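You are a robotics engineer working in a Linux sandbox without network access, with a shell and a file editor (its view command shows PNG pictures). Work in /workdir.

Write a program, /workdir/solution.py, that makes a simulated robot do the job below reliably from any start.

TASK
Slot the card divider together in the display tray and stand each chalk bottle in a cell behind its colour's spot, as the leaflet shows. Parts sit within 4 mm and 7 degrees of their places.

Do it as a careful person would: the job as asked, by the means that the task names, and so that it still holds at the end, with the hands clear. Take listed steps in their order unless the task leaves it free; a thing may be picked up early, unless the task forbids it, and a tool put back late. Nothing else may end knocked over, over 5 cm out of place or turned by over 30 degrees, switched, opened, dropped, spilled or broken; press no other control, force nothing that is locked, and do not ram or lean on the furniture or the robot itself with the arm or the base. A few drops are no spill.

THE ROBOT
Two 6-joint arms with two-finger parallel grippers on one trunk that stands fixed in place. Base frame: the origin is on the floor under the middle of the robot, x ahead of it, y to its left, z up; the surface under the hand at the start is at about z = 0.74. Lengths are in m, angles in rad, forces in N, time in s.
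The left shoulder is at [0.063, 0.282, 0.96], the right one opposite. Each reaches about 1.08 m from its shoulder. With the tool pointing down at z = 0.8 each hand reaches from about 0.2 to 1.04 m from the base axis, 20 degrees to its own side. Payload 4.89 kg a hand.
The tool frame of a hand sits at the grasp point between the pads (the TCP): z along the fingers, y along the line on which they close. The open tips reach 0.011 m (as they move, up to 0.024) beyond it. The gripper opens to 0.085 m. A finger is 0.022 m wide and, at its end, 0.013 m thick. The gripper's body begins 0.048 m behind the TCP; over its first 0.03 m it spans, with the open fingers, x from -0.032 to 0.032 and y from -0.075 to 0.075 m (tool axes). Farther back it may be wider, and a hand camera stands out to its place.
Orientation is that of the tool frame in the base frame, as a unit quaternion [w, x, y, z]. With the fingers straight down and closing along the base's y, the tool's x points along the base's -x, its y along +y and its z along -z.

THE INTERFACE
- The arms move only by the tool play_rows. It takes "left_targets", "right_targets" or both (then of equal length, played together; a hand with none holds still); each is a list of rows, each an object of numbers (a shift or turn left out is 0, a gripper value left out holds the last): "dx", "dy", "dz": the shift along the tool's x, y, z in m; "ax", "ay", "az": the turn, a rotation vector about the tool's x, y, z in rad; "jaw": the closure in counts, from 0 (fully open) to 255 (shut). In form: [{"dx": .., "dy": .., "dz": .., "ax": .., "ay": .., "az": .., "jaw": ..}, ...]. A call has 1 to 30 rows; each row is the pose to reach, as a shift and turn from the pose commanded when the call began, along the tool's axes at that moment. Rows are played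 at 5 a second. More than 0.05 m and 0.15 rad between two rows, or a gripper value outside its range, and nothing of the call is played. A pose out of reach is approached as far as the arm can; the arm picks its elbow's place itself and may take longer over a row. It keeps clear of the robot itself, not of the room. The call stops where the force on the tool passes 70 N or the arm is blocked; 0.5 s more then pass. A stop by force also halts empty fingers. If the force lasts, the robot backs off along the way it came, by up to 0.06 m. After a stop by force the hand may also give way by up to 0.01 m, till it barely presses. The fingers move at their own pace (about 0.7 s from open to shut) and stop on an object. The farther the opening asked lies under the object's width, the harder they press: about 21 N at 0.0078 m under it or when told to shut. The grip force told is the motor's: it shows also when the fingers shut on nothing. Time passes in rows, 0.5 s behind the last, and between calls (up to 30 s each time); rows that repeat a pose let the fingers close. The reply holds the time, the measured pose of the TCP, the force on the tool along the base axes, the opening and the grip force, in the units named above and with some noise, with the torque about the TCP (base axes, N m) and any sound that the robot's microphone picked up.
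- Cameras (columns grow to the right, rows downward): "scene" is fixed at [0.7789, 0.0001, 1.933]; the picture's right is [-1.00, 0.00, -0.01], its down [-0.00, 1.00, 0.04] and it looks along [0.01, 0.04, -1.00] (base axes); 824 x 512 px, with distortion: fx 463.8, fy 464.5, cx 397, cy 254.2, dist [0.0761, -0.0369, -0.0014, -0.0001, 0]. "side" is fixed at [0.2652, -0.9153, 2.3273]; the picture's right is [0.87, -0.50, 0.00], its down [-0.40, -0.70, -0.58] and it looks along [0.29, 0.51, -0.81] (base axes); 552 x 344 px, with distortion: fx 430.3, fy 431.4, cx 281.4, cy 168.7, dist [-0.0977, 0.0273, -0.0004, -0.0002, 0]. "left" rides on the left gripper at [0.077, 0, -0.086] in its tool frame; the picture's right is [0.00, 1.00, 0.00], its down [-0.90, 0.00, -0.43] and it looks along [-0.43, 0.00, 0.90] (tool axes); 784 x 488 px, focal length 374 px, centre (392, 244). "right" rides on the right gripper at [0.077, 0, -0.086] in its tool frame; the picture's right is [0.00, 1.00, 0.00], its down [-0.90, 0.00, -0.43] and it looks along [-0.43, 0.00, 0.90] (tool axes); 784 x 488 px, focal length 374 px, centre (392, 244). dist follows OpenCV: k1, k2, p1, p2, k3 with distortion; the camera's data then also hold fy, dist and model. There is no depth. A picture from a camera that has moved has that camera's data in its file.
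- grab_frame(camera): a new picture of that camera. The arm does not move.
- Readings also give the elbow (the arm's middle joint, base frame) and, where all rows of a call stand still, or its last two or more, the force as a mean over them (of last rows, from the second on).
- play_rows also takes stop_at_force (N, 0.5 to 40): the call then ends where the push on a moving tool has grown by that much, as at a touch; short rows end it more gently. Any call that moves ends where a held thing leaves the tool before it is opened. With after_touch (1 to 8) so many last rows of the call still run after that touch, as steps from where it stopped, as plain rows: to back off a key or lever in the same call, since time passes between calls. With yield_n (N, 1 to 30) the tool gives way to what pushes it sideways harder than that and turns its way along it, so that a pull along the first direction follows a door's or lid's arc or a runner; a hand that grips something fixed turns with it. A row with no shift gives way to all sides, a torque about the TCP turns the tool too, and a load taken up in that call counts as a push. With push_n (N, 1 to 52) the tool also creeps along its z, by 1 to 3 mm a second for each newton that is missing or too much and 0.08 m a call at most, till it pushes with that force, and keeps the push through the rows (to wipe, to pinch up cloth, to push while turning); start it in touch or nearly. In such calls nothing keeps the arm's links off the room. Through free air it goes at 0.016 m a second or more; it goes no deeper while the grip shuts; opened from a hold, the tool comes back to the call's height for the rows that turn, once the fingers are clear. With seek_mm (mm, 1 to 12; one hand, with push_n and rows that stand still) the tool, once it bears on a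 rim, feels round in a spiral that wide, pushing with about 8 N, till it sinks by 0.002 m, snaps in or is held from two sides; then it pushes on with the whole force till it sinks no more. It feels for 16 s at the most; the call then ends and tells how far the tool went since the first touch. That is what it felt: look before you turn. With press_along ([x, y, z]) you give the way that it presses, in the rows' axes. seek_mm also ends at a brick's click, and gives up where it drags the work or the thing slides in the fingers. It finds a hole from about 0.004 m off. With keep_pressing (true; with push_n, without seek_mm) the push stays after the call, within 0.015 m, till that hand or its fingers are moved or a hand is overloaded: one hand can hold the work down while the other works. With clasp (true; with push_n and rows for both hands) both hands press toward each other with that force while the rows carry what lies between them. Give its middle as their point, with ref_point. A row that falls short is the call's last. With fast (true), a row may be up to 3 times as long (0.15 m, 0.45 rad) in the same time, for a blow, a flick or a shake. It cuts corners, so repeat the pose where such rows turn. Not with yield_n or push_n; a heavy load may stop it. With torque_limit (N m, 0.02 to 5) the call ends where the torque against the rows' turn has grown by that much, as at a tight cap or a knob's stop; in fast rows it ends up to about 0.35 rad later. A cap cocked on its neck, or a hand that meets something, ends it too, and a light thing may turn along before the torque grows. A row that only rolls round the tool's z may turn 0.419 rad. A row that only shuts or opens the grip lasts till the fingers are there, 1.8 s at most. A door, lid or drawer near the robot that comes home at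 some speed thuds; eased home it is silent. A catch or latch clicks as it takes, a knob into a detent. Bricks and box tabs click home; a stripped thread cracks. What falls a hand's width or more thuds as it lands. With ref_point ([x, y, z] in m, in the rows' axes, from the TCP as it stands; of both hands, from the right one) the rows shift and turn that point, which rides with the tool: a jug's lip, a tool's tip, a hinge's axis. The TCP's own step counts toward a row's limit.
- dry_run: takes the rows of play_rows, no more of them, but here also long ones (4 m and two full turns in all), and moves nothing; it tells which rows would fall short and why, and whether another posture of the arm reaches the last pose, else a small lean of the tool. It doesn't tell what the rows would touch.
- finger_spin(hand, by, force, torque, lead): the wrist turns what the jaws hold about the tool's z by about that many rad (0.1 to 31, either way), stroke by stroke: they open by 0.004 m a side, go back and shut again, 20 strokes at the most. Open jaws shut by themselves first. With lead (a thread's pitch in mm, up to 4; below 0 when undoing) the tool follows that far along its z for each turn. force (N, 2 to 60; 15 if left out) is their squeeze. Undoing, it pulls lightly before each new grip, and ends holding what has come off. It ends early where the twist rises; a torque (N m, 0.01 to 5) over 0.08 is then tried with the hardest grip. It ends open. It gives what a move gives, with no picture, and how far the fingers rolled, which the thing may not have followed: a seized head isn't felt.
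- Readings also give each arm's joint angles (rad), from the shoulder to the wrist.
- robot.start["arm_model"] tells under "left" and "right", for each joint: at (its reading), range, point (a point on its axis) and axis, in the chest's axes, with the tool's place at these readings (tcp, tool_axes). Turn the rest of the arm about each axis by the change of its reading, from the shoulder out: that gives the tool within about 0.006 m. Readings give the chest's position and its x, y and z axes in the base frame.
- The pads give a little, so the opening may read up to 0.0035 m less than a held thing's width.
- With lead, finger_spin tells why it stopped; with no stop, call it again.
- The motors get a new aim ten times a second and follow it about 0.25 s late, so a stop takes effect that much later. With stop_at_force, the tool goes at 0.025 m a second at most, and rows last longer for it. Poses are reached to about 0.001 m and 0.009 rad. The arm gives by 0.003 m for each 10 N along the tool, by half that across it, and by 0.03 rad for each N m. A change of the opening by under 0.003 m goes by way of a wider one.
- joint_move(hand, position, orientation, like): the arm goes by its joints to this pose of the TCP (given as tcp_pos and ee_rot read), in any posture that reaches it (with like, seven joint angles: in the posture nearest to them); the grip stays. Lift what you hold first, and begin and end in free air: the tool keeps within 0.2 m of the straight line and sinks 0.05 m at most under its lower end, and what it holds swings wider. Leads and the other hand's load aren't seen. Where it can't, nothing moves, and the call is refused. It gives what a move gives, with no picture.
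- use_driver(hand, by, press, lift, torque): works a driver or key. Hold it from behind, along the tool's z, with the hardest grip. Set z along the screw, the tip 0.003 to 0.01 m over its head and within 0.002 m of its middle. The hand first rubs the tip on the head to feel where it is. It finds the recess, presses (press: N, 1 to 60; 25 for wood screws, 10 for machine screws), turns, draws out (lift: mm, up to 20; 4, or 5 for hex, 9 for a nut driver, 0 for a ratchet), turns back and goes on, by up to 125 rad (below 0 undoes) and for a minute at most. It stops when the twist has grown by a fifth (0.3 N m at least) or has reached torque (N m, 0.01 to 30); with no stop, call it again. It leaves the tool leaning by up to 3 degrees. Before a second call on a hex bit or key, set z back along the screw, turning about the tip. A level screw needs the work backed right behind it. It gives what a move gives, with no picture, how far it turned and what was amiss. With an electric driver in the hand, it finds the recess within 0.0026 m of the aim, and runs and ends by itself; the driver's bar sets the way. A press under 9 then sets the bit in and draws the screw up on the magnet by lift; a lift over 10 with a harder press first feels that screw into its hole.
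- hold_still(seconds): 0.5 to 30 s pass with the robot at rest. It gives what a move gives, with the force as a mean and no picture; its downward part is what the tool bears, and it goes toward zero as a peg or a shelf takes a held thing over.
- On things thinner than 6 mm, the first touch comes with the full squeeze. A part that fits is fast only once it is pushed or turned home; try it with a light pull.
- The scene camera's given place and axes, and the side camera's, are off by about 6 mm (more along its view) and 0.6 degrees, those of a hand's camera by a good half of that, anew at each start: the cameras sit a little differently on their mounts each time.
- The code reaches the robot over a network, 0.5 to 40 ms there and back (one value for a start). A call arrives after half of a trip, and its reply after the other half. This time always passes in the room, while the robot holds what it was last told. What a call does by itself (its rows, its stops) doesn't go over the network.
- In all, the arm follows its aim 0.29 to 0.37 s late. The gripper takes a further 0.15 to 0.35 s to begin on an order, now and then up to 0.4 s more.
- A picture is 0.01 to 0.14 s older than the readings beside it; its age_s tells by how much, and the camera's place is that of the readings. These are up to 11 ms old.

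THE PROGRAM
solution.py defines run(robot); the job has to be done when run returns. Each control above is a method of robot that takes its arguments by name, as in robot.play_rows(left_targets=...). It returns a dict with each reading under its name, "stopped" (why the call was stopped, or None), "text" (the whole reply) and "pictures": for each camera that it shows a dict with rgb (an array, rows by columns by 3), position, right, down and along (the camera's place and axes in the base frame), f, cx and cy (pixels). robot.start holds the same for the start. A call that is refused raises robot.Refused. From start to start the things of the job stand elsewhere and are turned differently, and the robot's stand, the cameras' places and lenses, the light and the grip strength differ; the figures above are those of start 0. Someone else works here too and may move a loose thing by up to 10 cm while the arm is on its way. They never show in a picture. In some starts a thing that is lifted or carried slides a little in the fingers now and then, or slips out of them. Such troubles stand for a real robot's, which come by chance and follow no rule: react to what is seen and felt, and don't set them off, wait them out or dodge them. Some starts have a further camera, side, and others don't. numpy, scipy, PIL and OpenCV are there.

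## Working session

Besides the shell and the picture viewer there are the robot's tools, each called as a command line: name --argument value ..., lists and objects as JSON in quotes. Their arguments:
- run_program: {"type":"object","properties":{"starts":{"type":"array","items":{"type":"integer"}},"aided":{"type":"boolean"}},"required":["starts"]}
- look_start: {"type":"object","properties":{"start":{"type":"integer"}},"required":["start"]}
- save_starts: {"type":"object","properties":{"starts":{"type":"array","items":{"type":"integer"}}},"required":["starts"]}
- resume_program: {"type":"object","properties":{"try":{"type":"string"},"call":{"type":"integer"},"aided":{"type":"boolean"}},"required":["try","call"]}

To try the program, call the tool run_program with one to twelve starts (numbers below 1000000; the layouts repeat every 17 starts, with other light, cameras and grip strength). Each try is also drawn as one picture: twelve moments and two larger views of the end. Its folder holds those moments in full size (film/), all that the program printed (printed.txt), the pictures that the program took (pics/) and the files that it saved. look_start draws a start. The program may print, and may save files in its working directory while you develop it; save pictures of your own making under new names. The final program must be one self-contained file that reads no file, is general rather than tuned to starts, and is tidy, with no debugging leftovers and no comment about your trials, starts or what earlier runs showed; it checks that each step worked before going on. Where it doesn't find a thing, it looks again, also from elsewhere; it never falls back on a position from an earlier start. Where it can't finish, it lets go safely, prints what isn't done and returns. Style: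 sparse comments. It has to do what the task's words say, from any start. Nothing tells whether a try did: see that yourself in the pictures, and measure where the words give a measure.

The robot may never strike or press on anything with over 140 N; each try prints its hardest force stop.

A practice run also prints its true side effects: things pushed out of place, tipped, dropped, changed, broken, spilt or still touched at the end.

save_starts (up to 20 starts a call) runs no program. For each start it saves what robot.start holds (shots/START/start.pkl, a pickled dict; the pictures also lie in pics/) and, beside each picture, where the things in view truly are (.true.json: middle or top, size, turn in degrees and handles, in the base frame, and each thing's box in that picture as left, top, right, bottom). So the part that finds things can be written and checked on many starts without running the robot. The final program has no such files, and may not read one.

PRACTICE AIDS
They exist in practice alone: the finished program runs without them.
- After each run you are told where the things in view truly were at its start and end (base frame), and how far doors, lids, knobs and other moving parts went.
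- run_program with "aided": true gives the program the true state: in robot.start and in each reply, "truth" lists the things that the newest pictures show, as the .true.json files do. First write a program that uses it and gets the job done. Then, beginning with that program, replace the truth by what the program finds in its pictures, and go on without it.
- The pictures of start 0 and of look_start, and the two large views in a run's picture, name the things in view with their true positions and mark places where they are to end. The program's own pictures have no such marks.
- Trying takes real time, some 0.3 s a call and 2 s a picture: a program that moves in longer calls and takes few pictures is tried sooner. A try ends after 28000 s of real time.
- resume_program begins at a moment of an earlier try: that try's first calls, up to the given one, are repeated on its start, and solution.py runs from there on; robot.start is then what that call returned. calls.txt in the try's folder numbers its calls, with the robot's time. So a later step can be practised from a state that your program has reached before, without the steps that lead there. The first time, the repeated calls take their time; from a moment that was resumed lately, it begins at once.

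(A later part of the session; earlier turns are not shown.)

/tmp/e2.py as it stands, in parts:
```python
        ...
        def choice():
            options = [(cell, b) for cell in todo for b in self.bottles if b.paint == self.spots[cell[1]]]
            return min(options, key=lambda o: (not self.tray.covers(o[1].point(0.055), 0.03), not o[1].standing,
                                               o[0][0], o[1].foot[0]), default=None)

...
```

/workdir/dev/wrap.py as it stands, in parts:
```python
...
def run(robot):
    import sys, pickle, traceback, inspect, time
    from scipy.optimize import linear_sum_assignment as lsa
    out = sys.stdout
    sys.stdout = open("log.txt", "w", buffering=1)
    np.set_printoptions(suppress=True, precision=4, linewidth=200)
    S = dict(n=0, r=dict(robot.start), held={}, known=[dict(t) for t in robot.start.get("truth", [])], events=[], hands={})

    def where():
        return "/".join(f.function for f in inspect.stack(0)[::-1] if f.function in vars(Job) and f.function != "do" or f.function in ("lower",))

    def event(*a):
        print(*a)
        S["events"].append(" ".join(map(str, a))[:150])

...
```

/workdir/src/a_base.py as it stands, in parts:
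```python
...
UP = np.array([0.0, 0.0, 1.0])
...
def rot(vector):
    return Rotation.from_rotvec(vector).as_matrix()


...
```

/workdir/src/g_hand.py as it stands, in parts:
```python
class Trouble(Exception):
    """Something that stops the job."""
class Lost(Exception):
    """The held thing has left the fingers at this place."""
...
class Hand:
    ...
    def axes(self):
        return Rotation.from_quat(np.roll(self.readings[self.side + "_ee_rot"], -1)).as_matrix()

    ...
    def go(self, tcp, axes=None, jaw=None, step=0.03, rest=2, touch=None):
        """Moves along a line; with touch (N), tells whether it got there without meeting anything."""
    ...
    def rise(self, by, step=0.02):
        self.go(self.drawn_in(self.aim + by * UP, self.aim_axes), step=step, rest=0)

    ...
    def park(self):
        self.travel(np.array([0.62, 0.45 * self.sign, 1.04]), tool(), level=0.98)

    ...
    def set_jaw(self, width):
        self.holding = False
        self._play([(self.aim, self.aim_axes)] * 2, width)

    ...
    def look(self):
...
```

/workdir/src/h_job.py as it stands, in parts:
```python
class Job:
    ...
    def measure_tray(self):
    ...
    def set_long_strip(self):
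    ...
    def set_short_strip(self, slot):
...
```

```bash
cd /workdir; sed -n 305,472p src/h_job.py; cat src/f_strays.py
```

```text
                seat, strip = self.seat(slot), self.divider[slot]
                along = end * (seat.length / 2 - 0.024)
                _, aside, up = (strip.point(along) - seat.point(along)) @ seat.axes
                high = up > 0.0025 and (slot, end) not in felt_flush
                if high or abs(aside) > leeway or abs(wrap(strip.yaw - seat.yaw)) > 4:
                    faults.append((slot, end, seat.moved((along, 0, 0)), high))
            if not faults:
                return
            for slot, end, spot, high in faults:
                axes = self.steepest(spot.top, spot.yaw)
                tcp = tcp_for(spot.point(0, 0, -0.002), axes)
                hand.travel(tcp + 0.06 * UP, axes, 0.02)
                if hand.go(tcp, step=0.005, touch=5):
                    hand.set_jaw(0.0)
                    hand.set_jaw(0.012)
                hand.rise(0.04)
                if high and self.press(spot.top):
                    felt_flush.append((slot, end))
        raise Trouble("the divider doesn't sit true in the tray")

    # Fallen strips

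    def search_strip(self, seat, place):
        """The strip that was lost at the place: back in its groove, in its seat, or anywhere around."""
        for usual in (self.emptied, seat):
            if usual.length == seat.length and np.hypot(*(place - usual.top)[:2]) < 0.05:
                yaw = wrap(2 * (usual.yaw - 90)) / 2 if usual is self.emptied else -30 * (seat.length == SHORT)
                views = [self.left.look_at(usual.top, 0.19, yaw, lean) for lean in (0, 25)]
                strip = fit_strip(usual, views, [0.004, 0.004, 0.002, 2, 1], (16, 8, 4, 3))
                if strip and abs(strip.top[2] - usual.top[2]) < 0.004 and strip.within(usual):
                    return strip

        def pictures(target, distance):
            target = np.array([min(target[0], 0.98), max(target[1], self.right.tcp[1] + 0.17), target[2]])
            sides = (-115, 10), (-60, 20), (0, 25), (0, -15), (20 if self.steadying else 70, 15)
            return [Lines(self.left.look_at(target, distance, yaw, lean)) for yaw, lean in sides]

        block, tray, along = self.block.foot, self.tray.middle, 0.1 * flat(self.block.yaw)
        for target in (place, (block + tray) / 2, block + along, block - along, tray):
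            for guess in guess_loose_strips(seat.length, pictures(at_height(target, 0.77), 0.33), self.strips())[:2]:
                closer = pictures(guess.middle, 0.17 + seat.length / 2)
                likeness, strip = fit_either_way(guess, closer)
                if likeness > 0.55:
                    return levelled(strip, likeness, closer)
        raise Trouble("a strip that slipped away was not found")

    def take_stray(self, stray, seat, leans):
        """Grips a fallen strip as one in the block is gripped, or moves it so that this can be done, or puts it off."""
        things = self.things()
        self.fumbles += 1
        slant = 0.6 * at_height(stray.point(0, 0, -STRIP_HEIGHT) - stray.top, 0)
        for bite in np.arange(STRIP_BITE, -0.004, -0.002) if stray.upright and self.fumbles < 3 else ():
            tcp, axes = self.strip_grasp(stray.top - bite * UP + slant, (stray.yaw, stray.yaw + 180), seat, leans)
            if hand_room(tcp, axes, (0.032, CARD), things) > 0.002 and np.linalg.norm(tcp - self.right.tcp) > 0.12:
                self.poise(tcp, axes)
                return self.pinch(stray, tcp, seat)
        plan = not self.steadying and self.plan_lift(stray, things)
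        if not plan or self.fumbles > 3:
            self.fumbles = 0
            if stray.length == SHORT and self.choices(self.strays + [stray]):
                self.strays.append(stray)
                return None
            sunk = stray.length == LONG and self.tray.covers(stray.middle) and stray.middle[2] < RIM - 0.015
            if not self.steadying and (self.prop_up if sunk else self.drag_clear)(stray, things):
                return None
            if not plan:
                raise Trouble("a fallen strip lies where it can't be picked up")
        (tcp, axes, widths), (offer, strip, grip) = plan
        if not self.lift_stray(tcp, axes, widths):
            return None
        deeper = (self.left.source[0] - tcp) @ axes[:, 2]
        self.left.go(offer[0] + deeper * offer[1][:, 2], offer[1])
        return self.hand_over(strip, grip) and self.hand_back(strip, grip, seat, leans)

    def meeting(self):
        return self.tray.middle * [0, 1, 0] + [0.72, 0.2, 0.98]

    def plan_lift(self, stray, things):
        """How the left hand can pick the strip up, and how the right one can then take it from there."""
        options = []
        for cost, tcp, axes, widths in loose_grips(stray.length):
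            # Pads that come askew swing the strip into line with them.
            for askew in (0, 15, -15, 28, -28) if widths[1] == CARD else (0,):
                now = stray.axes @ axes @ rot([np.radians(askew), 0, 0])
                place = tcp_for(stray.point(*(tcp + PAD * axes[:, 2])), now)
                room = hand_room(place, now, widths, things) if self.left.reaches(place, now, 0.004) else 0
                if room > 0.002:
                    unease = 0.7 * abs(askew) + 40 * now[2, 2] + 30 * max(0.0, now[1, 2]) - 3000 * min(room, 0.008)
                    unease += 60 * self.left.has_missed(place, now)
                    options.append((cost + unease, (place, now, widths), (tcp, axes, widths)))
        for _, lift, grip in sorted(options, key=first):
            handover = self.plan_handover(stray.length, *grip)
            if handover:
                return lift, handover
        return None

    def plan_handover(self, length, tcp, axes, widths):
        """The left hand's pose for offering a strip so gripped, the strip there, and the right hand's grip on it."""
        for corner, corner_axes in corner_grips(length):
            ours, theirs = axes[:, 2], corner_axes[:, 2]
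            for yaw, tip in itertools.product((90, 70, 110, 50), (0, 0.3, -0.2)) if abs(ours @ theirs) < 0.72 else ():
                spin = frame(tip * flat(yaw - 90) - UP, flat(yaw)) @ frame(ours + theirs, theirs - ours).T
                strip = Strip(length, self.meeting() - spin @ (tcp + corner) / 2, spin)
                left, right = (strip.point(*tcp), spin @ axes), (strip.point(*corner), spin @ corner_axes)
                if self.left.reaches(*left, 0.03) and self.right.reaches(*right, 0.03):
                    points = np.concatenate([skin(left[0] + part @ left[1].T, 0.012) for part in hand_boxes(*widths)])
                    if hand_room(*right, (0.03, CARD), points) > 0.006:
                        return left, strip, (corner, corner_axes)
                    break
        return None

    def lift_stray(self, tcp, axes, widths):
        hand, (opening, width) = self.left, widths
        hand.travel(tcp - 0.05 * axes[:, 2], axes, opening, 0.95)
        # Across its width, a strip is only caught if the fingertips bear on what it lies on.
        if not hand.go(tcp + (0.013 if width > CARD else 0) * axes[:, 2], step=0.003, touch=3) and width == CARD:
            hand.back_off(0.002)
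        if hand.grip(*((CARD_WIDTHS[0], 0.012) if width == CARD else (width - 0.006, width + 0.004))):
            self.fumbles = 0
            hand.rise(CARRY - hand.aim[2])
            return True
        hand.misses.append((tcp, axes))
        hand.set_jaw(opening)
        hand.back_off(0.05)
        return False

    def hand_over(self, strip, grip):
        """The right hand takes the offered strip by a corner."""
        left, right = self.left, self.right
        sides = (30, 30), (70, 45), (105, 25)
        pictures = [Lines(right.look_at(self.meeting(), 0.27, yaw, lean)) for yaw, lean in sides]
        likeness, seen = fit_loose_strip(strip, pictures, (8, 4, 1.5))
        for guess in (seen, strip) if likeness > 0.4 else (strip, seen):
            tcp, axes = guess.point(*grip[0]), guess.axes @ grip[1]
            right.go(tcp - 0.1 * axes[:, 2], axes, 0.03, rest=0)
            right.go(tcp - 0.04 * axes[:, 2])
            if right.go(tcp, step=0.005, touch=4) and right.grip(*CARD_WIDTHS):
                left.release()
                left.back_off(0.09)
                left.park()
                return True
            right.set_jaw(0.03)
            right.back_off(0.09)
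        right.park()
        left.put_back()
        return False

    def hand_back(self, strip, grip, seat, leans):
        """The right hand holds the strip upright by its corner, and the left one pinches it."""
        left, right = self.left, self.right
        upright = Strip(strip.length, self.meeting(), turn(75 - heading(grip[1][:, 2])))
        for _ in range(4):
            right.go(upright.point(*grip[0]), upright.axes @ grip[1])
            axes = right.axes @ grip[1].T
            strip = Strip(strip.length, right.tcp - axes @ grip[0], axes)
            pictures = [Lines(left.look_at(strip.middle, 0.27, yaw, lean)) for yaw, lean in ((-30, 40), (-60, 35))]
            likeness, strip = fit_loose_strip(strip, pictures, (10, 4, 1.5), (1, 0, 1, 0, 1, 0))
            if likeness > 0.4:
                grip = (right.tcp - strip.top) @ strip.axes, strip.axes.T @ right.axes
            if likeness > 0.4 and abs(strip.pitch) < 3:
                yaw = strip.yaw + 180 * (strip.axes[1, 0] > 0)
                tcp, axes = self.strip_grasp(strip.point(0, 0, -STRIP_BITE), [yaw], seat, leans)
                self.poise(tcp, axes)
                pose = self.pinch(strip, tcp, seat)
                if pose:
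                    right.release()
                    right.back_off(0.07)
                    right.park()
class Lines:
    """The straight edges in and around a view's card, and how far each pixel is from one of each direction."""

    DIRECTIONS = 16

    def __init__(self, view):
        self.view, self.card = view, view.mask("brown")
        detector = cv2.createLineSegmentDetector(scale=1.0, quant=3.0)
        found = [detector.detect(np.clip(image, 0, 255).astype(np.uint8))[0]
                 for image in (6 * (view.channel("shade") - 145), 3 * (view.channel("brown") + 10))]
        ends = np.concatenate([np.zeros((0, 1, 4))] + [part for part in found if part is not None]).reshape(-1, 2, 2)
        along = np.diff(ends, axis=1)
        beside = (cv2.dilate(self.card.astype(np.uint8), np.ones((9, 9), np.uint8)) > 0) & view.free
        wanted = self.at(beside, ends[:, :1] + np.linspace(0, 1, 9)[:, None] * along).mean(axis=1) > 0.5
        wanted &= np.linalg.norm(along[:, 0], axis=1) > 9
        self.ends, self.distance = ends[wanted], np.empty((self.DIRECTIONS, *view.shape), np.float32)
        for k in range(self.DIRECTIONS):
            image = np.ones(view.shape, np.uint8)
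            alike = (self.direction(along[wanted, 0]) - k + 1) % self.DIRECTIONS < 2
            cv2.polylines(image, list(np.rint(self.ends[alike] * 16).astype(np.int32)), False, 0, shift=4)
            self.distance[k] = np.minimum(cv2.distanceTransform(image, cv2.DIST_L2, 3), 1000)

    def direction(self, along):
        return np.arctan2(along[..., 1], along[..., 0]) / np.pi * self.DIRECTIONS

    def at(self, image, pixels, *layer):
        u, v = np.moveaxis(np.clip(np.rint(pixels).astype(int), 0, np.array(self.view.shape[::-1]) - 1), -1, 0)
        return image[(*layer, v, u)]

    def support(self, points, tangents, leeway):
        """From 0 to 1, how well an edge shows at each point; a third where the point is out of sight."""
        pixels = self.view.pixel(points)
        k = np.rint(self.direction(self.view.pixel(points + 1e-3 * tangents) - pixels)).astype(int) % self.DIRECTIONS
        return np.where(self.view.sees(points), 1 / (1 + (self.at(self.distance, pixels, k) / leeway) ** 2), 1 / 3)

    def likeness(self, length, tops, axes, spacing, leeway):
        """How much the view looks like a strip in each of these poses: 1 at best."""
        points, tangents, face = (part @ np.swapaxes(axes, -1, -2) for part in outline(length, spacing))
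        facing = np.sign(np.sum((self.view.place - tops) * axes[..., 1], axis=-1, keepdims=True))
        front = (tops + facing * axes[..., 1] * CARD / 2)[..., None, :]
        bare = self.view.sees(front + face) & ~self.at(self.card, self.view.pixel(front + face))
        return self.support(front + points, tangents, leeway).mean(axis=-1) - 0.5 * bare.mean(axis=-1)


@functools.lru_cache(None)
def outline(length, spacing):
    """In a strip's own frame: points on its outline and slots, their tangents, and points on its face."""
    x, z = length / 2, -STRIP_HEIGHT
    sides = [(-x, 0, x, 0), (-x, z, x, z), (-x, 0, -x, z), (x, 0, x, z)]
    for along, mouth in [(0, z)] if length == SHORT else [(-PITCH, 0), (0, 0), (PITCH, 0)]:
        sides += [(along + side, mouth, along + side, z / 2) for side in (-0.002, 0.002)]
    parts = []
    for x0, z0, x1, z1 in sides:
        size = np.hypot(x1 - x0, z1 - z0)
        parts.append(line(np.array([x0, 0, z0]), np.array([x1, 0, z1]), round(size / spacing), 0.006 / size))
    face = [(along, 0, up) for along in np.linspace(0.01 - x, x - 0.01, 4) for up in (-0.01, z / 2, z + 0.01)]
    return [np.concatenate(part) for part in zip(*parts)] + [np.array(face)]


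def edges_in_space(pictures):
    """The ends of the straight edges that two views fix and the others bear out."""
    found = []
    for a, b in itertools.permutations(pictures, 2):
        rays = a.view.rays(a.ends[np.linalg.norm(a.ends[:, 1] - a.ends[:, 0], axis=1) > 20])
        planes = unit(np.cross(*np.moveaxis(b.view.rays(b.ends), 1, 0)))
        slopes = np.einsum("iek,jk->ije", rays, planes)
        depths = (planes @ (b.view.place - a.view.place))[:, None] / np.where(np.abs(slopes) > 0.1, slopes, 1e-9)
        ends = (a.view.place + depths[..., None] * rays[:, None]).reshape(-1, 2, 3)
        found.append(ends[np.all(np.abs(ends[..., 2] - TABLE - 0.07) < 0.075, axis=1)])
    ends = np.concatenate(found)
    along = np.diff(ends, axis=1)
    points = ends[:, :1] + np.linspace(0.1, 0.9, 7)[:, None] * along
    support = np.mean([picture.support(points, unit(along), 2).mean(axis=1) for picture in pictures], axis=0)
    order = np.argsort(-support * np.linalg.norm(along[:, 0], axis=1) ** 0.3)
    kept = np.zeros((0, 2, 3))
    for edge in ends[order][support[order] > 0.45]:
        apart = np.linalg.norm(np.cross(edge - kept[:, :1], unit(np.diff(kept, axis=1))), axis=2).max(axis=1)
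        if len(kept) < 80 and np.all(apart > 0.004):
            kept = np.concatenate([kept, edge[None]])
    return kept


def fit_loose_strip(strip, pictures, leeways=(4, 1.5), free=(1, 1, 1, 1, 1, 1)):
    """Its likeness and the strip, shifted and turned as far as free allows to where the pictures show it."""
    for leeway in leeways:
        def score(x):
            moved = strip.moved(x[:3], x[3:])
            return np.mean([p.likeness(strip.length, moved.top, moved.axes, 0.004, leeway) for p in pictures])

        value, x = climb(score, np.zeros(6), leeway * np.array([0.001, 0.001, 0.001, 1.2, 0.6, 0.6]) * free, 2)
        strip = strip.moved(x[:3], x[3:])
    return value, strip


def fit_either_way(strip, pictures):
    flipped = strip.moved((0, 0, -STRIP_HEIGHT), (180, 0, 0))
    return max((fit_loose_strip(start, pictures) for start in (strip, flipped)), key=first)


def levelled(strip, likeness, pictures):
    """The strip lying quite flat on the table or on the block, if the pictures bear that out; else as it is."""
    if abs(strip.axes[2, 1]) < 0.98:
        return strip
    level = min((TABLE, TABLE + BLOCK[2]), key=lambda z: abs(z - strip.middle[2]))
    axes = frame(at_height(strip.axes[:, 0], 0), strip.axes[2, 1] * UP)
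    lying = Strip(strip.length, at_height(strip.middle, level + CARD / 2) + axes[:, 2] * STRIP_HEIGHT / 2, axes)
    value, lying = fit_loose_strip(lying, pictures, (1.5,), (1, 0, 1, 0, 1, 0))
    return lying if value > likeness - 0.06 else strip


def guess_loose_strips(length, pictures, others):
    """Poses in which a strip other than the known ones may lie, the likeliest first."""
    guesses = []
    for ends, lengthwise in itertools.product(edges_in_space(pictures), (True, False)):
        size, other_size = (length, STRIP_HEIGHT) if lengthwise else (STRIP_HEIGHT, length)
        along, spare = unit(ends[1] - ends[0]), abs(size - np.linalg.norm(ends[1] - ends[0])) / 2
        spun = frame(along, UP + 0.01) @ rot(np.radians(np.arange(0, 360, 5))[:, None] * [1, 0, 0])
        slides = ends.mean(axis=0) + np.linspace(-spare, spare, 1 + int(spare / 0.005))[:, None] * along
        middles = (slides[:, None] + other_size / 2 * spun[:, :, 2]).reshape(-1, 3)
        axes = np.tile(spun if lengthwise else spun @ rot([0, np.pi / 2, 0]), (len(slides), 1, 1))
        lowest = middles[:, 2] - np.abs(axes[:, 2]) @ [length / 2, 0, STRIP_HEIGHT / 2]
        resting = np.abs(lowest - TABLE - 0.04) < 0.046
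        middles, axes = np.tile(middles[resting], (2, 1)), np.concatenate([axes[resting], axes[resting] @ FLIP])
        tops = middles + axes[:, :, 2] * STRIP_HEIGHT / 2
        values = np.mean([picture.likeness(length, tops, axes, 0.014, 4) for picture in pictures], axis=0)
        guesses += [(values[k], Strip(length, tops[k], axes[k])) for k in np.argsort(-values)[:12]]
    tried = []
    for _, guess in sorted(guesses, key=first, reverse=True):
        known = any(guess.within(other, (0.02, 0.012, 0.025)) for other in others)
        if len(tried) < 8 and not known and not any(guess.within(other, 0.012) for other in tried):
            tried.append(guess)
    found = []
    for value, strip in sorted((fit_either_way(guess, pictures) for guess in tried), key=first, reverse=True):
        if value > 0.45 and not any(strip.within(other) for other in others + found):
            found.append(strip)
    return found


def loose_grips(length):
    """Ways to hold a strip, in its own frame: a cost, the TCP, the tool's axes, and the openings before and after."""
    half = np.array([length, 0, STRIP_HEIGHT]) / 2
    for along, spin in itertools.product(np.linspace(-1, 1, 5), (0, 180)):
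        for up, angle, inset in itertools.product((1, 0, -1), range(0, 360, 30), (0.01, 0.002)):
            axes = rot([0, np.radians(angle), 0]) @ tool(spin)
            point = np.array([along, 0, up]) * (half - inset)
            if np.any(np.abs(point - (inset + 0.015) * axes[:, 2]) > half + 0.002):
                cost = 15 * (inset < 0.01) + 100 * abs(point[0])
                yield cost, tcp_for(point - half * UP, axes), axes, (0.026, CARD)
        for side, lean in itertools.product((90, -90), (0, 12, -12)):
            axes = rot([np.radians(side), 0, 0]) @ tool(spin, lean)
            point = np.array([along * (half[0] - 0.02), 0, -half[2]])
            short = tip_reach(STRIP_HEIGHT) + 0.003 + 0.011 * abs(axes[1, 0])
            yield 15 + abs(lean) + 200 * abs(point[0]), point - short * axes[:, 2], axes, (0.078, STRIP_HEIGHT)


def corner_grips(length):
    """The TCP and the tool's axes, in a strip's frame, that hold a top corner and leave the middle free."""
    for lean, side in itertools.product((45, 60, 35), (1, -1)):
        axes = tool(90 + 90 * side, lean)
        yield tcp_for(np.array([side * (length / 2 - 0.011), 0, -0.015]), axes), axes
```

```bash
cd /workdir; cat dev/drop3.py dev/drop4.py dev/mkresume.py dev/resume.py; diff src_v4/h_job.py src/h_job.py | head -220
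```

```text
# ---- practice: strips are let go on purpose, to exercise the rescue ----
_take, _search, _stray = Job.take_strip, Job.search_strip, Job.take_stray
_D = {}
def _truth(self):
    return [(t["name"][:5], t["centre"], t["yaw"], t["tilt"]) for t in self.left.robot.state["r"]["truth"] if "strip" in t["name"]]
def take_strip(self, seat, leans):
    hand = self.left
    if not _D:
        rng = _D["rng"] = np.random.default_rng(int(1e4 * sum(np.abs(hand.robot.start["left_force"]) * [1, 7, 31])))
        _D["drop"], _D["n"] = rng.choice(4, p=[0.35, 0.2, 0.25, 0.2]), -1
    rng = _D["rng"]; _D["n"] += 1
    tcp, axes = pose = _take(self, seat, leans)
    if _D["n"] == _D["drop"]:
        if rng.random() < 0.7:
            hand.rise(0.018)
            hand.go(hand.aim + rng.choice([-1, 1]) * rng.uniform(0.004, 0.012) * hand.aim_axes[:, 1] + rng.uniform(0.02, 0.08) * UP, rot(rng.normal(0, 0.06, 3)) @ hand.aim_axes)
        else:
            s = rng.uniform(0.15, 0.7)
            hand.rise(0.1)
            a, b = tool_angles(hand.aim_axes), tool_angles(axes)
            hand.go(hand.aim + s * (tcp + 0.1 * UP - hand.aim), tool(*(a + s * wrap(b - a))))
        hand.set_jaw(0.012)
        hand.set_jaw(0.012)
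        print("DROPPED call", hand.robot.state["calls"], _D["n"], _truth(self))
        hand.robot.state["events"].append("DROPPED %d" % _D["n"])
        raise Lost(hand.tcp)
    return pose
def _do(self):
    self.left.park()
    self.measure_tray()
    self.set_long_strip()
    for slot in (1, 0, -1):
        self.set_short_strip(slot)
    self.true_up_divider()
Job.take_strip, Job.do = take_strip, _do


# ---- practice: bottles are dropped over the tray ----
_rng, _job = None, []
_init = Job.__init__
def _init2(self, robot):
    _init(self, robot); _job.append(self)
Job.__init__ = _init2
Job.true_up_divider = lambda self: None


def inject(robot, name, kw, where, S):
    global _rng
    _rng = _rng or np.random.default_rng(int(1e4 * sum(np.abs(robot.start["left_force"]) * [1, 7, 31])))
    h = S["hands"].get("right")
    if name != "play_rows" or not h or not h.holding or not where.endswith("carry_bottle"):
        return None
    job = _job[0]
    S.setdefault("skip", _rng.integers(0, 5))
    rows = kw["right_targets"]
    P = [h.aim + h.aim_axes @ [q["dx"], q["dy"], q["dz"]] for q in rows]
    over = [i for i, p in enumerate(P) if p[2] > 0.99 and job.tray.covers(p, 0.015) and np.linalg.norm(p - P[-1]) > 0.012]
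    if not over or len(job.cells) < S["skip"] or S.get("dropped_at") == len(job.cells):
        return None
    S["dropped_at"] = len(job.cells)
    k = max(0, _rng.choice(over) - 1)
    r = robot.play_rows(right_targets=[dict(q, jaw=120.0) if i >= k else q for i, q in enumerate(rows[:k + 4])])
    print("DROP", k, len(rows), P[k])
    S["drop"] = True
    return dict(r, stopped="it left the tool")


_stand = Job.stand_in_cell
def _stand2(self, bottle, cell):
    S = self.right.robot.state
    ok = _stand(self, bottle, cell)
    if S.pop("drop", False):
        self.after_drop(cell)
    return ok
Job.stand_in_cell = _stand2


def after_drop(self, cell):
    S = self.right.robot.state
    for yaw, lean in ((0, 0), (-60, 10), (60, 10), (120, 10)):
        self.right.look_at(self.tray.point(0, 0, 0.03), 0.3, yaw, lean)
    odd = [t for t in S["r"]["truth"] if "bottle" in t["name"] and (t["tilt"] > 3 or self.tray.covers(np.array(t["centre"]), 0.03))
           and not any(np.linalg.norm(b.point(0.055) - t["centre"]) < 0.006 for b in self.cells.values())]
    S["events"].append("pic %d cell %s ok %s: %s" % (S["n"], cell, cell in self.cells, [(t["name"][:3], np.round(self.tray.local(t["centre"]) * 1000).tolist(), t["tilt"]) for t in odd]))
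    if any(self.tray.covers(np.array(t["centre"]), 0.01) for t in odd) and STOP_ON_TRAY:
        raise Trouble("test over")
Job.after_drop = after_drop
STOP_ON_TRAY = False
import sys,glob,pickle,numpy as np
run,mode=sys.argv[1:3]
D=[pickle.load(open(f,'rb')) for f in sorted(glob.glob(f'/workdir/runs/{run}/*.pkl'))]
m={d['side']:d['mount'].tolist() for d in D if d['mount'] is not None}
from pv import *
S=mod('/workdir/dev/solution_v4.py')
from util import load
F=sorted(glob.glob(f'/workdir/runs/{run}/*measure_tray.pkl')); V=[(lambda d: S.View(d['pic'],d['p'],S.camera_axes(d['pic']).T@S.LENS_AXES,d['w'],None,[]))(load(f)) for f in F]
if 'right' not in m:
    S.calibrate(S.find_tray(V[0]),[V[1:6]]); m['right']=V[1].mount.tolist()
T={t['name']:t for d in D for t in d['truth']}
tr=[t for d in D for t in d['truth'] if 'tray' in t['name']][-1]['centre']; b=T['grooved block']
open('/workdir/dev/resume.py','w').write(f'''

def _truth(hand):
    return [(t["centre"], t["yaw"], t["tilt"]) for t in hand.robot.state["r"]["truth"] if "long" in t["name"]]


def _do(self):
    self.left.mount, self.right.mount = np.array({m['left']}), np.array({m['right']})
    self.tray, self.block = Tray({tr[0]}, {tr[1]}), Block({b['centre'][0]}, {b['centre'][1]}, {b['yaw']+90})
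    self.emptied = self.block.strip(0)
    long = {mode=='long'}
    self.grooves, self.slotted = ([1, 2, 3], []) if long else ([], [None, 1, 0])
    t = min((t for t in self.left.robot.state["r"]["truth"] if "strip" in t["name"]), key=lambda t: t["centre"][2])
    self.strays = [Strip(0.1, np.array(t["centre"]) + 0.035 * UP, np.eye(3))]
    choices, self.choices = self.choices, lambda strays: []
    self.set_long_strip() if long else self.set_short_strip(-1)
    self.choices = choices
    if long:
        self.set_short_strip(1)
    raise Trouble("practice ends here")


Job.do = _do
''')


def _truth(hand):
    return [(t["centre"], t["yaw"], t["tilt"]) for t in hand.robot.state["r"]["truth"] if "long" in t["name"]]


def _do(self):
    self.left.mount, self.right.mount = np.array([0.0007807683020214942, 0.0010668576007798714, -0.0012055430055879382, -0.000179198303424168, -0.0006330725018290883, -0.005950536990804154]), np.array([0.0016488288640292006, 0.0031696571146959903, -0.006613557057141187, -0.00291835106706866, 0.0006329186454909612, 0.00016026096587411207])
    self.tray, self.block = Tray(0.79, 0.0), Block(0.863, 0.302, -17.0)
    self.emptied = self.block.strip(0)
    long = True
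    self.grooves, self.slotted = ([1, 2, 3], []) if long else ([], [None, 1, 0])
    t = min((t for t in self.left.robot.state["r"]["truth"] if "strip" in t["name"]), key=lambda t: t["centre"][2])
    self.strays = [Strip(0.1, np.array(t["centre"]) + 0.035 * UP, np.eye(3))]
    choices, self.choices = self.choices, lambda strays: []
    self.set_long_strip() if long else self.set_short_strip(-1)
    self.choices = choices
    if long:
        self.set_short_strip(1)
    raise Trouble("practice ends here")


Job.do = _do
10c10
<         self.bottles, self.cells = [], {}
---
>         self.bottles, self.cells, self.trimmed = [], {}, set()
20c20
<         for _ in range(3):
---
>         for _ in range(5):
355,357c355,357
<         if stray.upright and self.fumbles < 3:
<             point = stray.point(0, 0, -STRIP_BITE) + 0.6 * at_height(stray.point(0, 0, -STRIP_HEIGHT) - stray.top, 0)
<             tcp, axes = self.strip_grasp(point, (stray.yaw, stray.yaw + 180), seat, leans)
---
>         slant = 0.6 * at_height(stray.point(0, 0, -STRIP_HEIGHT) - stray.top, 0)
>         for bite in np.arange(STRIP_BITE, -0.004, -0.002) if stray.upright and self.fumbles < 3 else ():
>             tcp, axes = self.strip_grasp(stray.top - bite * UP + slant, (stray.yaw, stray.yaw + 180), seat, leans)
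367c367,368
<             if not self.steadying and self.push_stray(stray, things):
---
>             sunk = stray.length == LONG and self.tray.covers(stray.middle) and stray.middle[2] < RIM - 0.015
>             if not self.steadying and (self.prop_up if sunk else self.drag_clear)(stray, things):
477,478c478,495
<     def plan_pushes(self, stray, things):
<         """Ways to shove the strip to the open table, each as the middle of an edge and the shift; best first."""
---
>     def drag(self, point, shift, things):
>         """Drags what lies at the point with the shut fingertips; tells whether there was room for that."""
>         hand = self.left
>         outwards = np.cross(flat(hand.bearing(point)), UP)
>         for lean, spin in itertools.product((0, 15, 30), (0, 180, 90, 270)):
>             axes = rot(np.radians(lean) * outwards) @ tool(heading(shift) + spin)
>             tcp = point + (0.003 + 0.013 * np.sin(np.radians(lean))) * UP - tip_reach(0) * axes[:, 2]
>             path = [tcp + s * shift for s in np.linspace(0, 1, 9)]
>             if all(hand.reaches(p, axes, 0.004) and hand_room(p, axes, (0.0,), things) > 0.002 for p in path):
>                 hand.travel(hand.drawn_in(tcp + 0.06 * UP, axes), axes, 0.0)
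>                 if not hand.go(tcp - 0.012 * UP, step=0.003, touch=3):
>                     hand.slide(shift, -4 * UP, 30)
>                 hand.rise(0.05)
>                 return True
>         return False
> 
>     def drag_clear(self, stray, things):
>         """Drags the strip to the open table."""
481,484c498,499
<         edges = [stray.point(side * stray.length / 2, 0, -STRIP_HEIGHT / 2) for side in (1, -1)]
<         edges += [stray.top, stray.point(0, 0, -STRIP_HEIGHT)]
<         for edge, way in itertools.product(edges, (0.05, 0.08, 0.12, 0.17)):
<             shift = way * flat(heading(stray.middle - edge))
---
>         for yaw, way in itertools.product(range(0, 360, 20), (0.05, 0.08, 0.12, 0.17)):
>             shift = way * flat(yaw)
486,488c501,502
<             end = (body + shift)[:, :2]
<             if min(gaps) > min(0.005, gaps[0] - 0.002) and np.all(np.abs(end - (0.81, 0.2)) < (0.24, 0.42)):
<                 room = np.minimum(footprint.query(end)[0], 0.03)
---
>             if min(gaps) > min(0.005, gaps[0] - 0.002) and self.tray.has_table_at(body + shift):
>                 room = np.minimum(footprint.query((body + shift)[:, :2])[0], 0.03)
490,491c504,505
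<                 options.append((0.1 * way + 0.3 * far - room.min() - room.mean(), edge, shift))
<         return [option[1:] for option in sorted(options, key=first)]
---
>                 options.append((0.1 * way + 0.3 * far - room.min() - room.mean(), shift))
>         return any(self.drag(stray.middle, shift, things) for _, shift in sorted(options, key=first))
493,510c507,536
<     def push_stray(self, stray, things):
<         hand, around = self.left, np.concatenate([things, skin(stray.corners())])
<         for edge, shift in self.plan_pushes(stray, things):
<             start = edge - 0.02 * unit(shift)
<             outwards = np.cross(flat(hand.bearing(start)), UP)
<             for level, lean, spin in itertools.product((0, JIG_PLATE, BLOCK[2]), (0, 15, 30), (0, 180, 90, 270)):
<                 axes = rot(np.radians(lean) * outwards) @ tool(heading(shift) + spin)
<                 tip = at_height(start, TABLE + level + 0.003 + 0.013 * np.sin(np.radians(lean)))
<                 tcp = tip - tip_reach(0) * axes[:, 2]
<                 path = [tcp + s * (shift + 0.008 * unit(shift)) for s in np.linspace(0, 1, 9)]
<                 clear = (hand.reaches(p, axes, 0.004) and hand_room(p, axes, (0.0,), things) > 0.002 for p in path)
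<                 if TABLE + level < edge[2] and hand_room(tcp, axes, (0.0,), around) > 0.002 and all(clear):
<                     hand.travel(hand.drawn_in(tcp + 0.06 * UP, axes), axes, 0.0)
<                     hovering = hand.go(tcp - 0.0045 * UP, step=0.003, touch=3)
<                     hand.slide(path[-1] - tcp, None if hovering and level == BLOCK[2] else 2)
<                     hand.rise(0.05)
<                     return True
<         return False
---
>     def prop_up(self, strip, things):
>         """Gets a strip that lies in the tray to lean on a wall with its top over the rim, in one of two steps."""
>         hand, foot = self.left, strip.point(0, 0, -STRIP_HEIGHT)
>         way = self.tray.axes[:, 0] * np.sign((foot - strip.top) @ self.tray.axes[:, 0])
>         hinge = self.tray.point(0, 0, -TRAY_DEPTH) + TRAY_HALF[0] * way
>         if (hinge - foot) @ way > 0.004:
>             return self.drag(strip.middle, ((hinge - foot) @ way + 0.002) * way, things)
>         axes = rot(np.radians(10) * np.cross(UP, way)) @ tool(self.tray.yaw)
>         nose = tip_reach(0) * axes[:, 2] + 0.011 * unit(np.cross(np.cross(axes[:, 2], way), axes[:, 2]))
>         start = hinge - (STRIP_HEIGHT + 0.005) * way - nose
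>         hand.travel(start - 0.07 * axes[:, 2], axes, 0.0)
>         hand.go(start - 0.004 * UP, step=0.003, touch=3)
>         # Pressed against the wall, the strip's free edge clings to the finger and swings up with it.
>         hand.slide(0 * UP, 5 * way, 6)
>         floor = hand.tcp[2]
>         for angle in np.radians(range(8, 65, 8)):
>             reach = (hinge - hand.tcp - nose) @ way
>             print("arc", round(np.degrees(angle)), round(reach, 4), round(hand.tcp[2] - floor, 4), hand.readings["left_force"], _truth(hand))
>             if reach < 0.03:
>                 break
>             rise = floor + STRIP_HEIGHT * np.sin(angle) - hand.tcp[2]
>             hand.slide(rise * UP + max(0.0, reach - STRIP_HEIGHT * np.cos(angle)) * way, 4 * way, 4)
>         hand.go(hinge - 0.016 * way + 0.042 * UP - nose, step=0.004)
>         print("near", hand.readings["left_force"], _truth(hand))
>         hand.go(hinge + 0.042 * UP - nose, step=0.002, touch=2)
>         print("end", (hinge - hand.tcp - nose) @ way, hand.readings["left_force"], _truth(hand))
>         hand.go(hand.aim - 0.025 * way, step=0.005, rest=0)
>         hand.rise(0.05)
>         print("off", _truth(hand))
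>         return True
579c605,607
<         return cell in self.cells and np.linalg.norm(self.cells[cell].foot - self.tray.cell(*cell)) < 0.0028
---
>         """Whether a bottle stands in the cell's middle; less is asked once its place has been trimmed."""
>         leeway = 0.0028 if cell in self.trimmed else 0.0018
>         return cell in self.cells and np.linalg.norm(self.cells[cell].foot - self.tray.cell(*cell)) < leeway
602a631,632
>         if cell in self.cells:
>             self.trimmed.add(cell)
668,669c698,699
<         for place in itertools.product((0.7, 0.78, 0.86), np.arange(-0.55, -0.15, 0.07)):
<             goal = at_height(place, TABLE + level)
---
>         for x, y in itertools.product((-0.07, 0.0, 0.07), np.arange(-0.51, -0.2, 0.07)):
>             goal = at_height(self.tray.point(x, y), TABLE + level)
671,672c701,702
<             crowding = max(0.0, room - footprint.query(place)[0])
<             options.append((strain + 1500 * crowding + 200 * np.hypot(goal[0] - 0.78, goal[1] + 0.36), goal, axes))
---
>             crowding = max(0.0, room - footprint.query(goal[:2])[0])
>             options.append((strain + 1500 * crowding + 200 * np.hypot(x, y + 0.3), goal, axes))
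```

```bash
cd /workdir; sed -i 's/S = dict(n=0, r=/S = dict(n=0, calls=0, r=/' dev/wrap.py
cat > dev/drop5.py <<'EOF'


# ---- practice: the long strip is let go over the tray, to exercise the rescue ----
_feel = Job.feel_down
_D = {}
def _truth(hand):
    return [(t["centre"], t["yaw"], t["tilt"]) for t in hand.robot.state["r"]["truth"] if "long" in t["name"]]
def feel_down(self, hand, tcp, enough, nudges, force=5):
    if not _D:
        rng = _D["rng"] = np.random.default_rng(int(1e4 * sum(np.abs(hand.robot.start["left_force"]) * [1, 7, 31])))
        hand.go(tcp + rng.uniform(0.02, 0.07) * UP + rng.uniform(-0.015, 0.015) * self.tray.axes[:, 0],
                rot(rng.choice([-1, 1]) * rng.uniform(0.15, 0.35) * self.tray.axes[:, 1]) @ hand.aim_axes)
        hand.set_jaw(0.03)
        hand.set_jaw(0.03)
        hand.rise(0.05)
        hand.look()
        print("DROPPED call", hand.robot.state["calls"], _truth(hand))
        hand.robot.state["events"].append("DROPPED %s" % _truth(hand))
        raise Lost(hand.tcp)
    return _feel(self, hand, tcp, enough, nudges, force)
def _do(self):
    self.left.park()
    self.measure_tray()
    self.set_long_strip()
    self.set_short_strip(1)
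    raise Trouble("practice ends here")
Job.feel_down, Job.do = feel_down, _do
EOF
./build.sh dev drop5; cat src/c_tray.py src/d_strips.py
```

```text
class Tray:
    """Its frame lies in the middle of the rim, x from the spots' wall to the back and y to the left."""

    def __init__(self, x, y, z=RIM, yaw=0.0):
        self.values = np.array([x, y, z, yaw], float)
        self.middle, self.yaw, self.axes = self.values[:3], yaw, turn(yaw)
        self.floor = z - TRAY_DEPTH

    def point(self, x, y, z=0.0):
        return self.middle + self.axes @ [x, y, z]

    def local(self, points):
        return (np.asarray(points) - self.middle) @ self.axes

    def corners(self, z=0.0, grow=0.0):
        x, y = TRAY_HALF + grow
        return np.array([self.point(i * x, j * y, z) for i, j in ((1, 1), (1, -1), (-1, -1), (-1, 1))])

    def covers(self, p, grow=0.0):
        return bool(np.all(np.abs(self.local(p)[:2]) < TRAY_HALF + grow))

    def has_table_at(self, points):
        return bool(np.all(np.abs(self.local(points)[:, :2] - (0.075, 0)) < (0.225, 0.6)))

    def cell(self, row, column):
        return self.point((0.5 - row) * PITCH, (1.5 - column) * PITCH, -TRAY_DEPTH)

    def skin(self):
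        """Points on the walls, and on the stops and the plate of the jig around them."""
        rings = [(z, WALL / 2) for z in np.linspace(-0.06, 0, 11)]
        rings += [(-0.042, 0.008), (-0.042, 0.013), (-0.042, 0.018), (-0.05, 0.018), (-0.058, 0.025), (-0.058, 0.032)]
        return np.concatenate([line(self.corners(*ring)[i], self.corners(*ring)[i - 1], 20 + i % 2 * 20, 0)[0]
                               for ring in rings for i in range(4)])

    def within(self, view, points, z, margin):
        """Whether the lines of sight to the points cross the tray's inside at height z."""
        rays = points - view.place
        crossing = view.place + rays * (z - view.place[2]) / np.minimum(rays[:, 2:], -1e-6)
        return np.all(np.abs(self.local(crossing)[:, :2]) < TRAY_HALF - margin, axis=1)

    def edges(self, view, rough=False):
        """The floor's and the rim's edges; if rough, only those that bound the dark floor in the picture."""
        top, bottom, outer = self.corners(), self.corners(-TRAY_DEPTH), self.corners(0, WALL)
        found = []
        for i in range(4):
            count = 24 if i % 2 == 0 else 48
            floor, tangents = line(bottom[i], bottom[i - 1], count, 0.08)
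            rim, _ = line(top[i], top[i - 1], count)
            channel = "shade" if rough else "light"
            over_floor = self.within(view, rim, self.floor, 0.003)
            found += [Edge(view, floor, tangents, floor + 0.01 * UP, channel, self.within(view, floor, RIM, 0.003)),
                      Edge(view, rim, tangents, outer[i], channel, over_floor | (not rough))]
        return found


def find_tray(view):
    """The tray by its brown floor, seen through the opening, inside a white rim."""
    best, found = 0.6, None
    for patch, points in view.blobs("brown", 0.003, RIM - TRAY_DEPTH):
        patch, free = patch[::2, ::2], view.free[::2, ::2]

        def score(x):
            tray = Tray(x[0], x[1], RIM, x[2])
            floor = view.render([tray.corners(-TRAY_DEPTH)], 2) & view.render([tray.corners()], 2)
            return overlap(floor & free, patch)

        middle = np.median(points, axis=0)
        start = max(([middle[0], middle[1], yaw] for yaw in range(-75, 90, 15)), key=score)
        value, x = climb(score, start, [0.01, 0.01, 6])
        if value > best and view.sees(Tray(x[0], x[1], RIM, x[2]).corners()).sum() >= 3:
            spread = [0.01, 0.01, 0.004, 3]
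            x, _, _ = fit_edges(lambda t: Tray(*t).edges(view, True), [x[0], x[1], RIM, x[2]], spread, (10, 5))
            x, _, agreeing = fit_edges(lambda t: Tray(*t).edges(view), x, spread, (3, 2))
            if agreeing > 0.7:
                best, found = value, Tray(*x)
    return found


def calibrate(tray, groups):
    """Fits the tray and, for each group of views, the mount of the camera that took them."""
    def model(x, rough=False):
        edges = []
        for k, views in enumerate(groups):
            for view in views:
                view.set_mount(x[4 + 6 * k:10 + 6 * k])
                edges += Tray(*x[:4]).edges(view, rough)
        return edges

    x = np.concatenate([at_height(tray.middle, RIM), [tray.yaw]] + [views[0].mount for views in groups])
    spread = [0.01, 0.01, 0.0002, 2] + ([0.004] * 3 + [0.008] * 3) * len(groups)
    x, _, _ = fit_edges(lambda at: model(at, True), x, spread, (24, 14, 8, 4))
    x, _, agreeing = fit_edges(model, x, spread, (4, 2.5, 2))
    model(x)
    return Tray(*x[:4]) if agreeing > 0.8 else None


def refit_tray(tray, views):
    """The tray by its rim alone, for when it is no longer empty."""
    x, _, agreeing = fit_edges(lambda at: [e for view in views for e in Tray(*at).edges(view)[1::2]],
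                               tray.values, [0.002, 0.002, 0.0001, 0.5], (5, 3, 2))
    return Tray(*x) if agreeing > 0.8 else tray


def read_spots(tray, views):
    """The colours of the spots on the front wall from left to right, or None."""
    spots = []
    for column in range(4):
        patch = np.array([tray.point(-TRAY_HALF[0] - WALL, (1.5 - column) * PITCH + y, z)
                          for y in np.linspace(-0.008, 0.008, 9) for z in np.linspace(-0.05, -0.008, 22)])
        counts = {paint: sum(np.sum(view.sample(view.mask(paint), view.pixel(patch)) * view.sees(patch))
                             for view in views if tray.local(view.place)[0] < -0.08) for paint in COLOURS}
        spots.append(max(counts, key=counts.get) if max(counts.values()) > 20 else None)
    return spots if set(spots) == set(COLOURS) else None


class Strip:
    """Its frame lies in the middle of the top edge, x along that edge and z up."""

    def __init__(self, length, top, axes):
        self.length, self.top, self.axes = length, top, axes
        self.middle = self.point(0, 0, -STRIP_HEIGHT / 2)
        self.yaw, self.pitch = heading(axes[:, 0]), np.degrees(np.arcsin(np.clip(axes[2, 0], -1, 1)))
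        self.upright = axes[2, 2] > 0.965

    def point(self, x, y=0.0, z=0.0):
        return self.top + self.axes @ [x, y, z]

    def moved(self, shift, degrees=(0, 0, 0)):
        return Strip(self.length, self.point(*shift), self.axes @ rot(np.radians(degrees)))

    def within(self, other, reach=(0.02, 0.008, 0.02)):
        """Whether it takes up about the same room as the other strip or a part of it."""
        half = np.array([other.length, CARD, STRIP_HEIGHT]) / 2
        return bool(np.all(np.abs((self.corners() - other.middle) @ other.axes) < half + reach))

    def corners(self):
        half = np.array([self.length, CARD, STRIP_HEIGHT]) / 2
        return self.middle + box(-half, half) @ self.axes.T

    def edges(self, view, usable=lambda points: True):
        half = self.length / 2
        points, tangents = line(self.point(0.004 - half), self.point(half - 0.004), round(self.length * 1000) - 7, 0)
        found = [Crest(view, points, tangents, points + CARD * self.axes[:, 1], "light", usable(points))]
        ahead, aside, _ = (view.place - self.top) @ self.axes
        for end in (-half, half):
            face = np.sign(aside) * np.sign(half - ahead * np.sign(end)) * CARD / 2
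            points, tangents = line(self.point(end, face, -0.004), self.point(end, face, -0.018), 12, 0)
            found.append(Edge(view, points, tangents, self.point(0, face, -0.01), "brown",
                              usable(points) & (abs(aside) > 0.03)))
        return found


def fit_strip(strip, views, spread, reaches, usable=lambda points: True):
    """The strip where the views show it, or None; spread is along, across, up, yaw and pitch."""
    def moved(x):
        return strip.moved(x[:3], (0, x[4], x[3]))

    x, _, agreeing = fit_edges(lambda at: [e for view in views for e in moved(at).edges(view, usable)],
                               np.zeros(5), spread, reaches)
    return moved(x) if agreeing > 0.5 else None


class Block:
    """The grooved block; its yaw points from the short strips to the long one."""

    def __init__(self, x, y, yaw):
        self.values = np.array([x, y, yaw], float)
        self.foot, self.yaw = np.array([x, y, TABLE]), yaw

    def corners(self):
        return self.foot + box(-BLOCK * [0.5, 0.5, 0], BLOCK * [0.5, 0.5, 1]) @ turn(self.yaw).T

    def strip(self, groove):
        top = self.foot + GROOVES[groove] * flat(self.yaw) + (GROOVE_FLOOR + STRIP_HEIGHT) * UP
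        return Strip(SHORT if groove else LONG, top, turn(self.yaw - 90))

    def match(self, view, patch, grooves, strays, shrink):
        strips = [self.strip(groove) for groove in grooves] + strays
        shape = view.render([self.corners()] + [strip.corners() for strip in strips], shrink)
        return overlap(shape & view.free[::shrink, ::shrink], patch[::shrink, ::shrink])


def find_block(view, grooves, strays, tray, known=None):
    """The block with strips in the given grooves, by its outline; strays are strips that lie elsewhere."""
    best, found = 0.8, None
    for patch, points in view.blobs("brown", 0.008, TABLE + BLOCK[2], bridge=5):
        middle = np.median(points, axis=0)
        if tray.covers(middle, 0.02):
            continue
        joined = [strip for strip in strays if patch[view.render([strip.corners()])].any()]

        def fit(start, shrink, steps, halvings):
            return climb(lambda x: Block(*x).match(view, patch, grooves, joined, shrink), start, steps, halvings)

        yaws = range(0, 360, 20) if known is None else known.yaw + np.arange(-60, 61, 20)
        starts = [(*middle[:2], yaw) for yaw in yaws] + ([] if known is None else [known.values])
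        rough = [fit(start, 4, [0.02, 0.02, 10], 1) for start in starts]
        for _, start in sorted(rough, key=lambda result: -result[0])[:3]:
            value, x = fit(start, 2, [0.006, 0.006, 3], 3)
            if value > best and view.sees(Block(*x).corners()).sum() >= 4:
                best, found = value, Block(*x)
    return found
```

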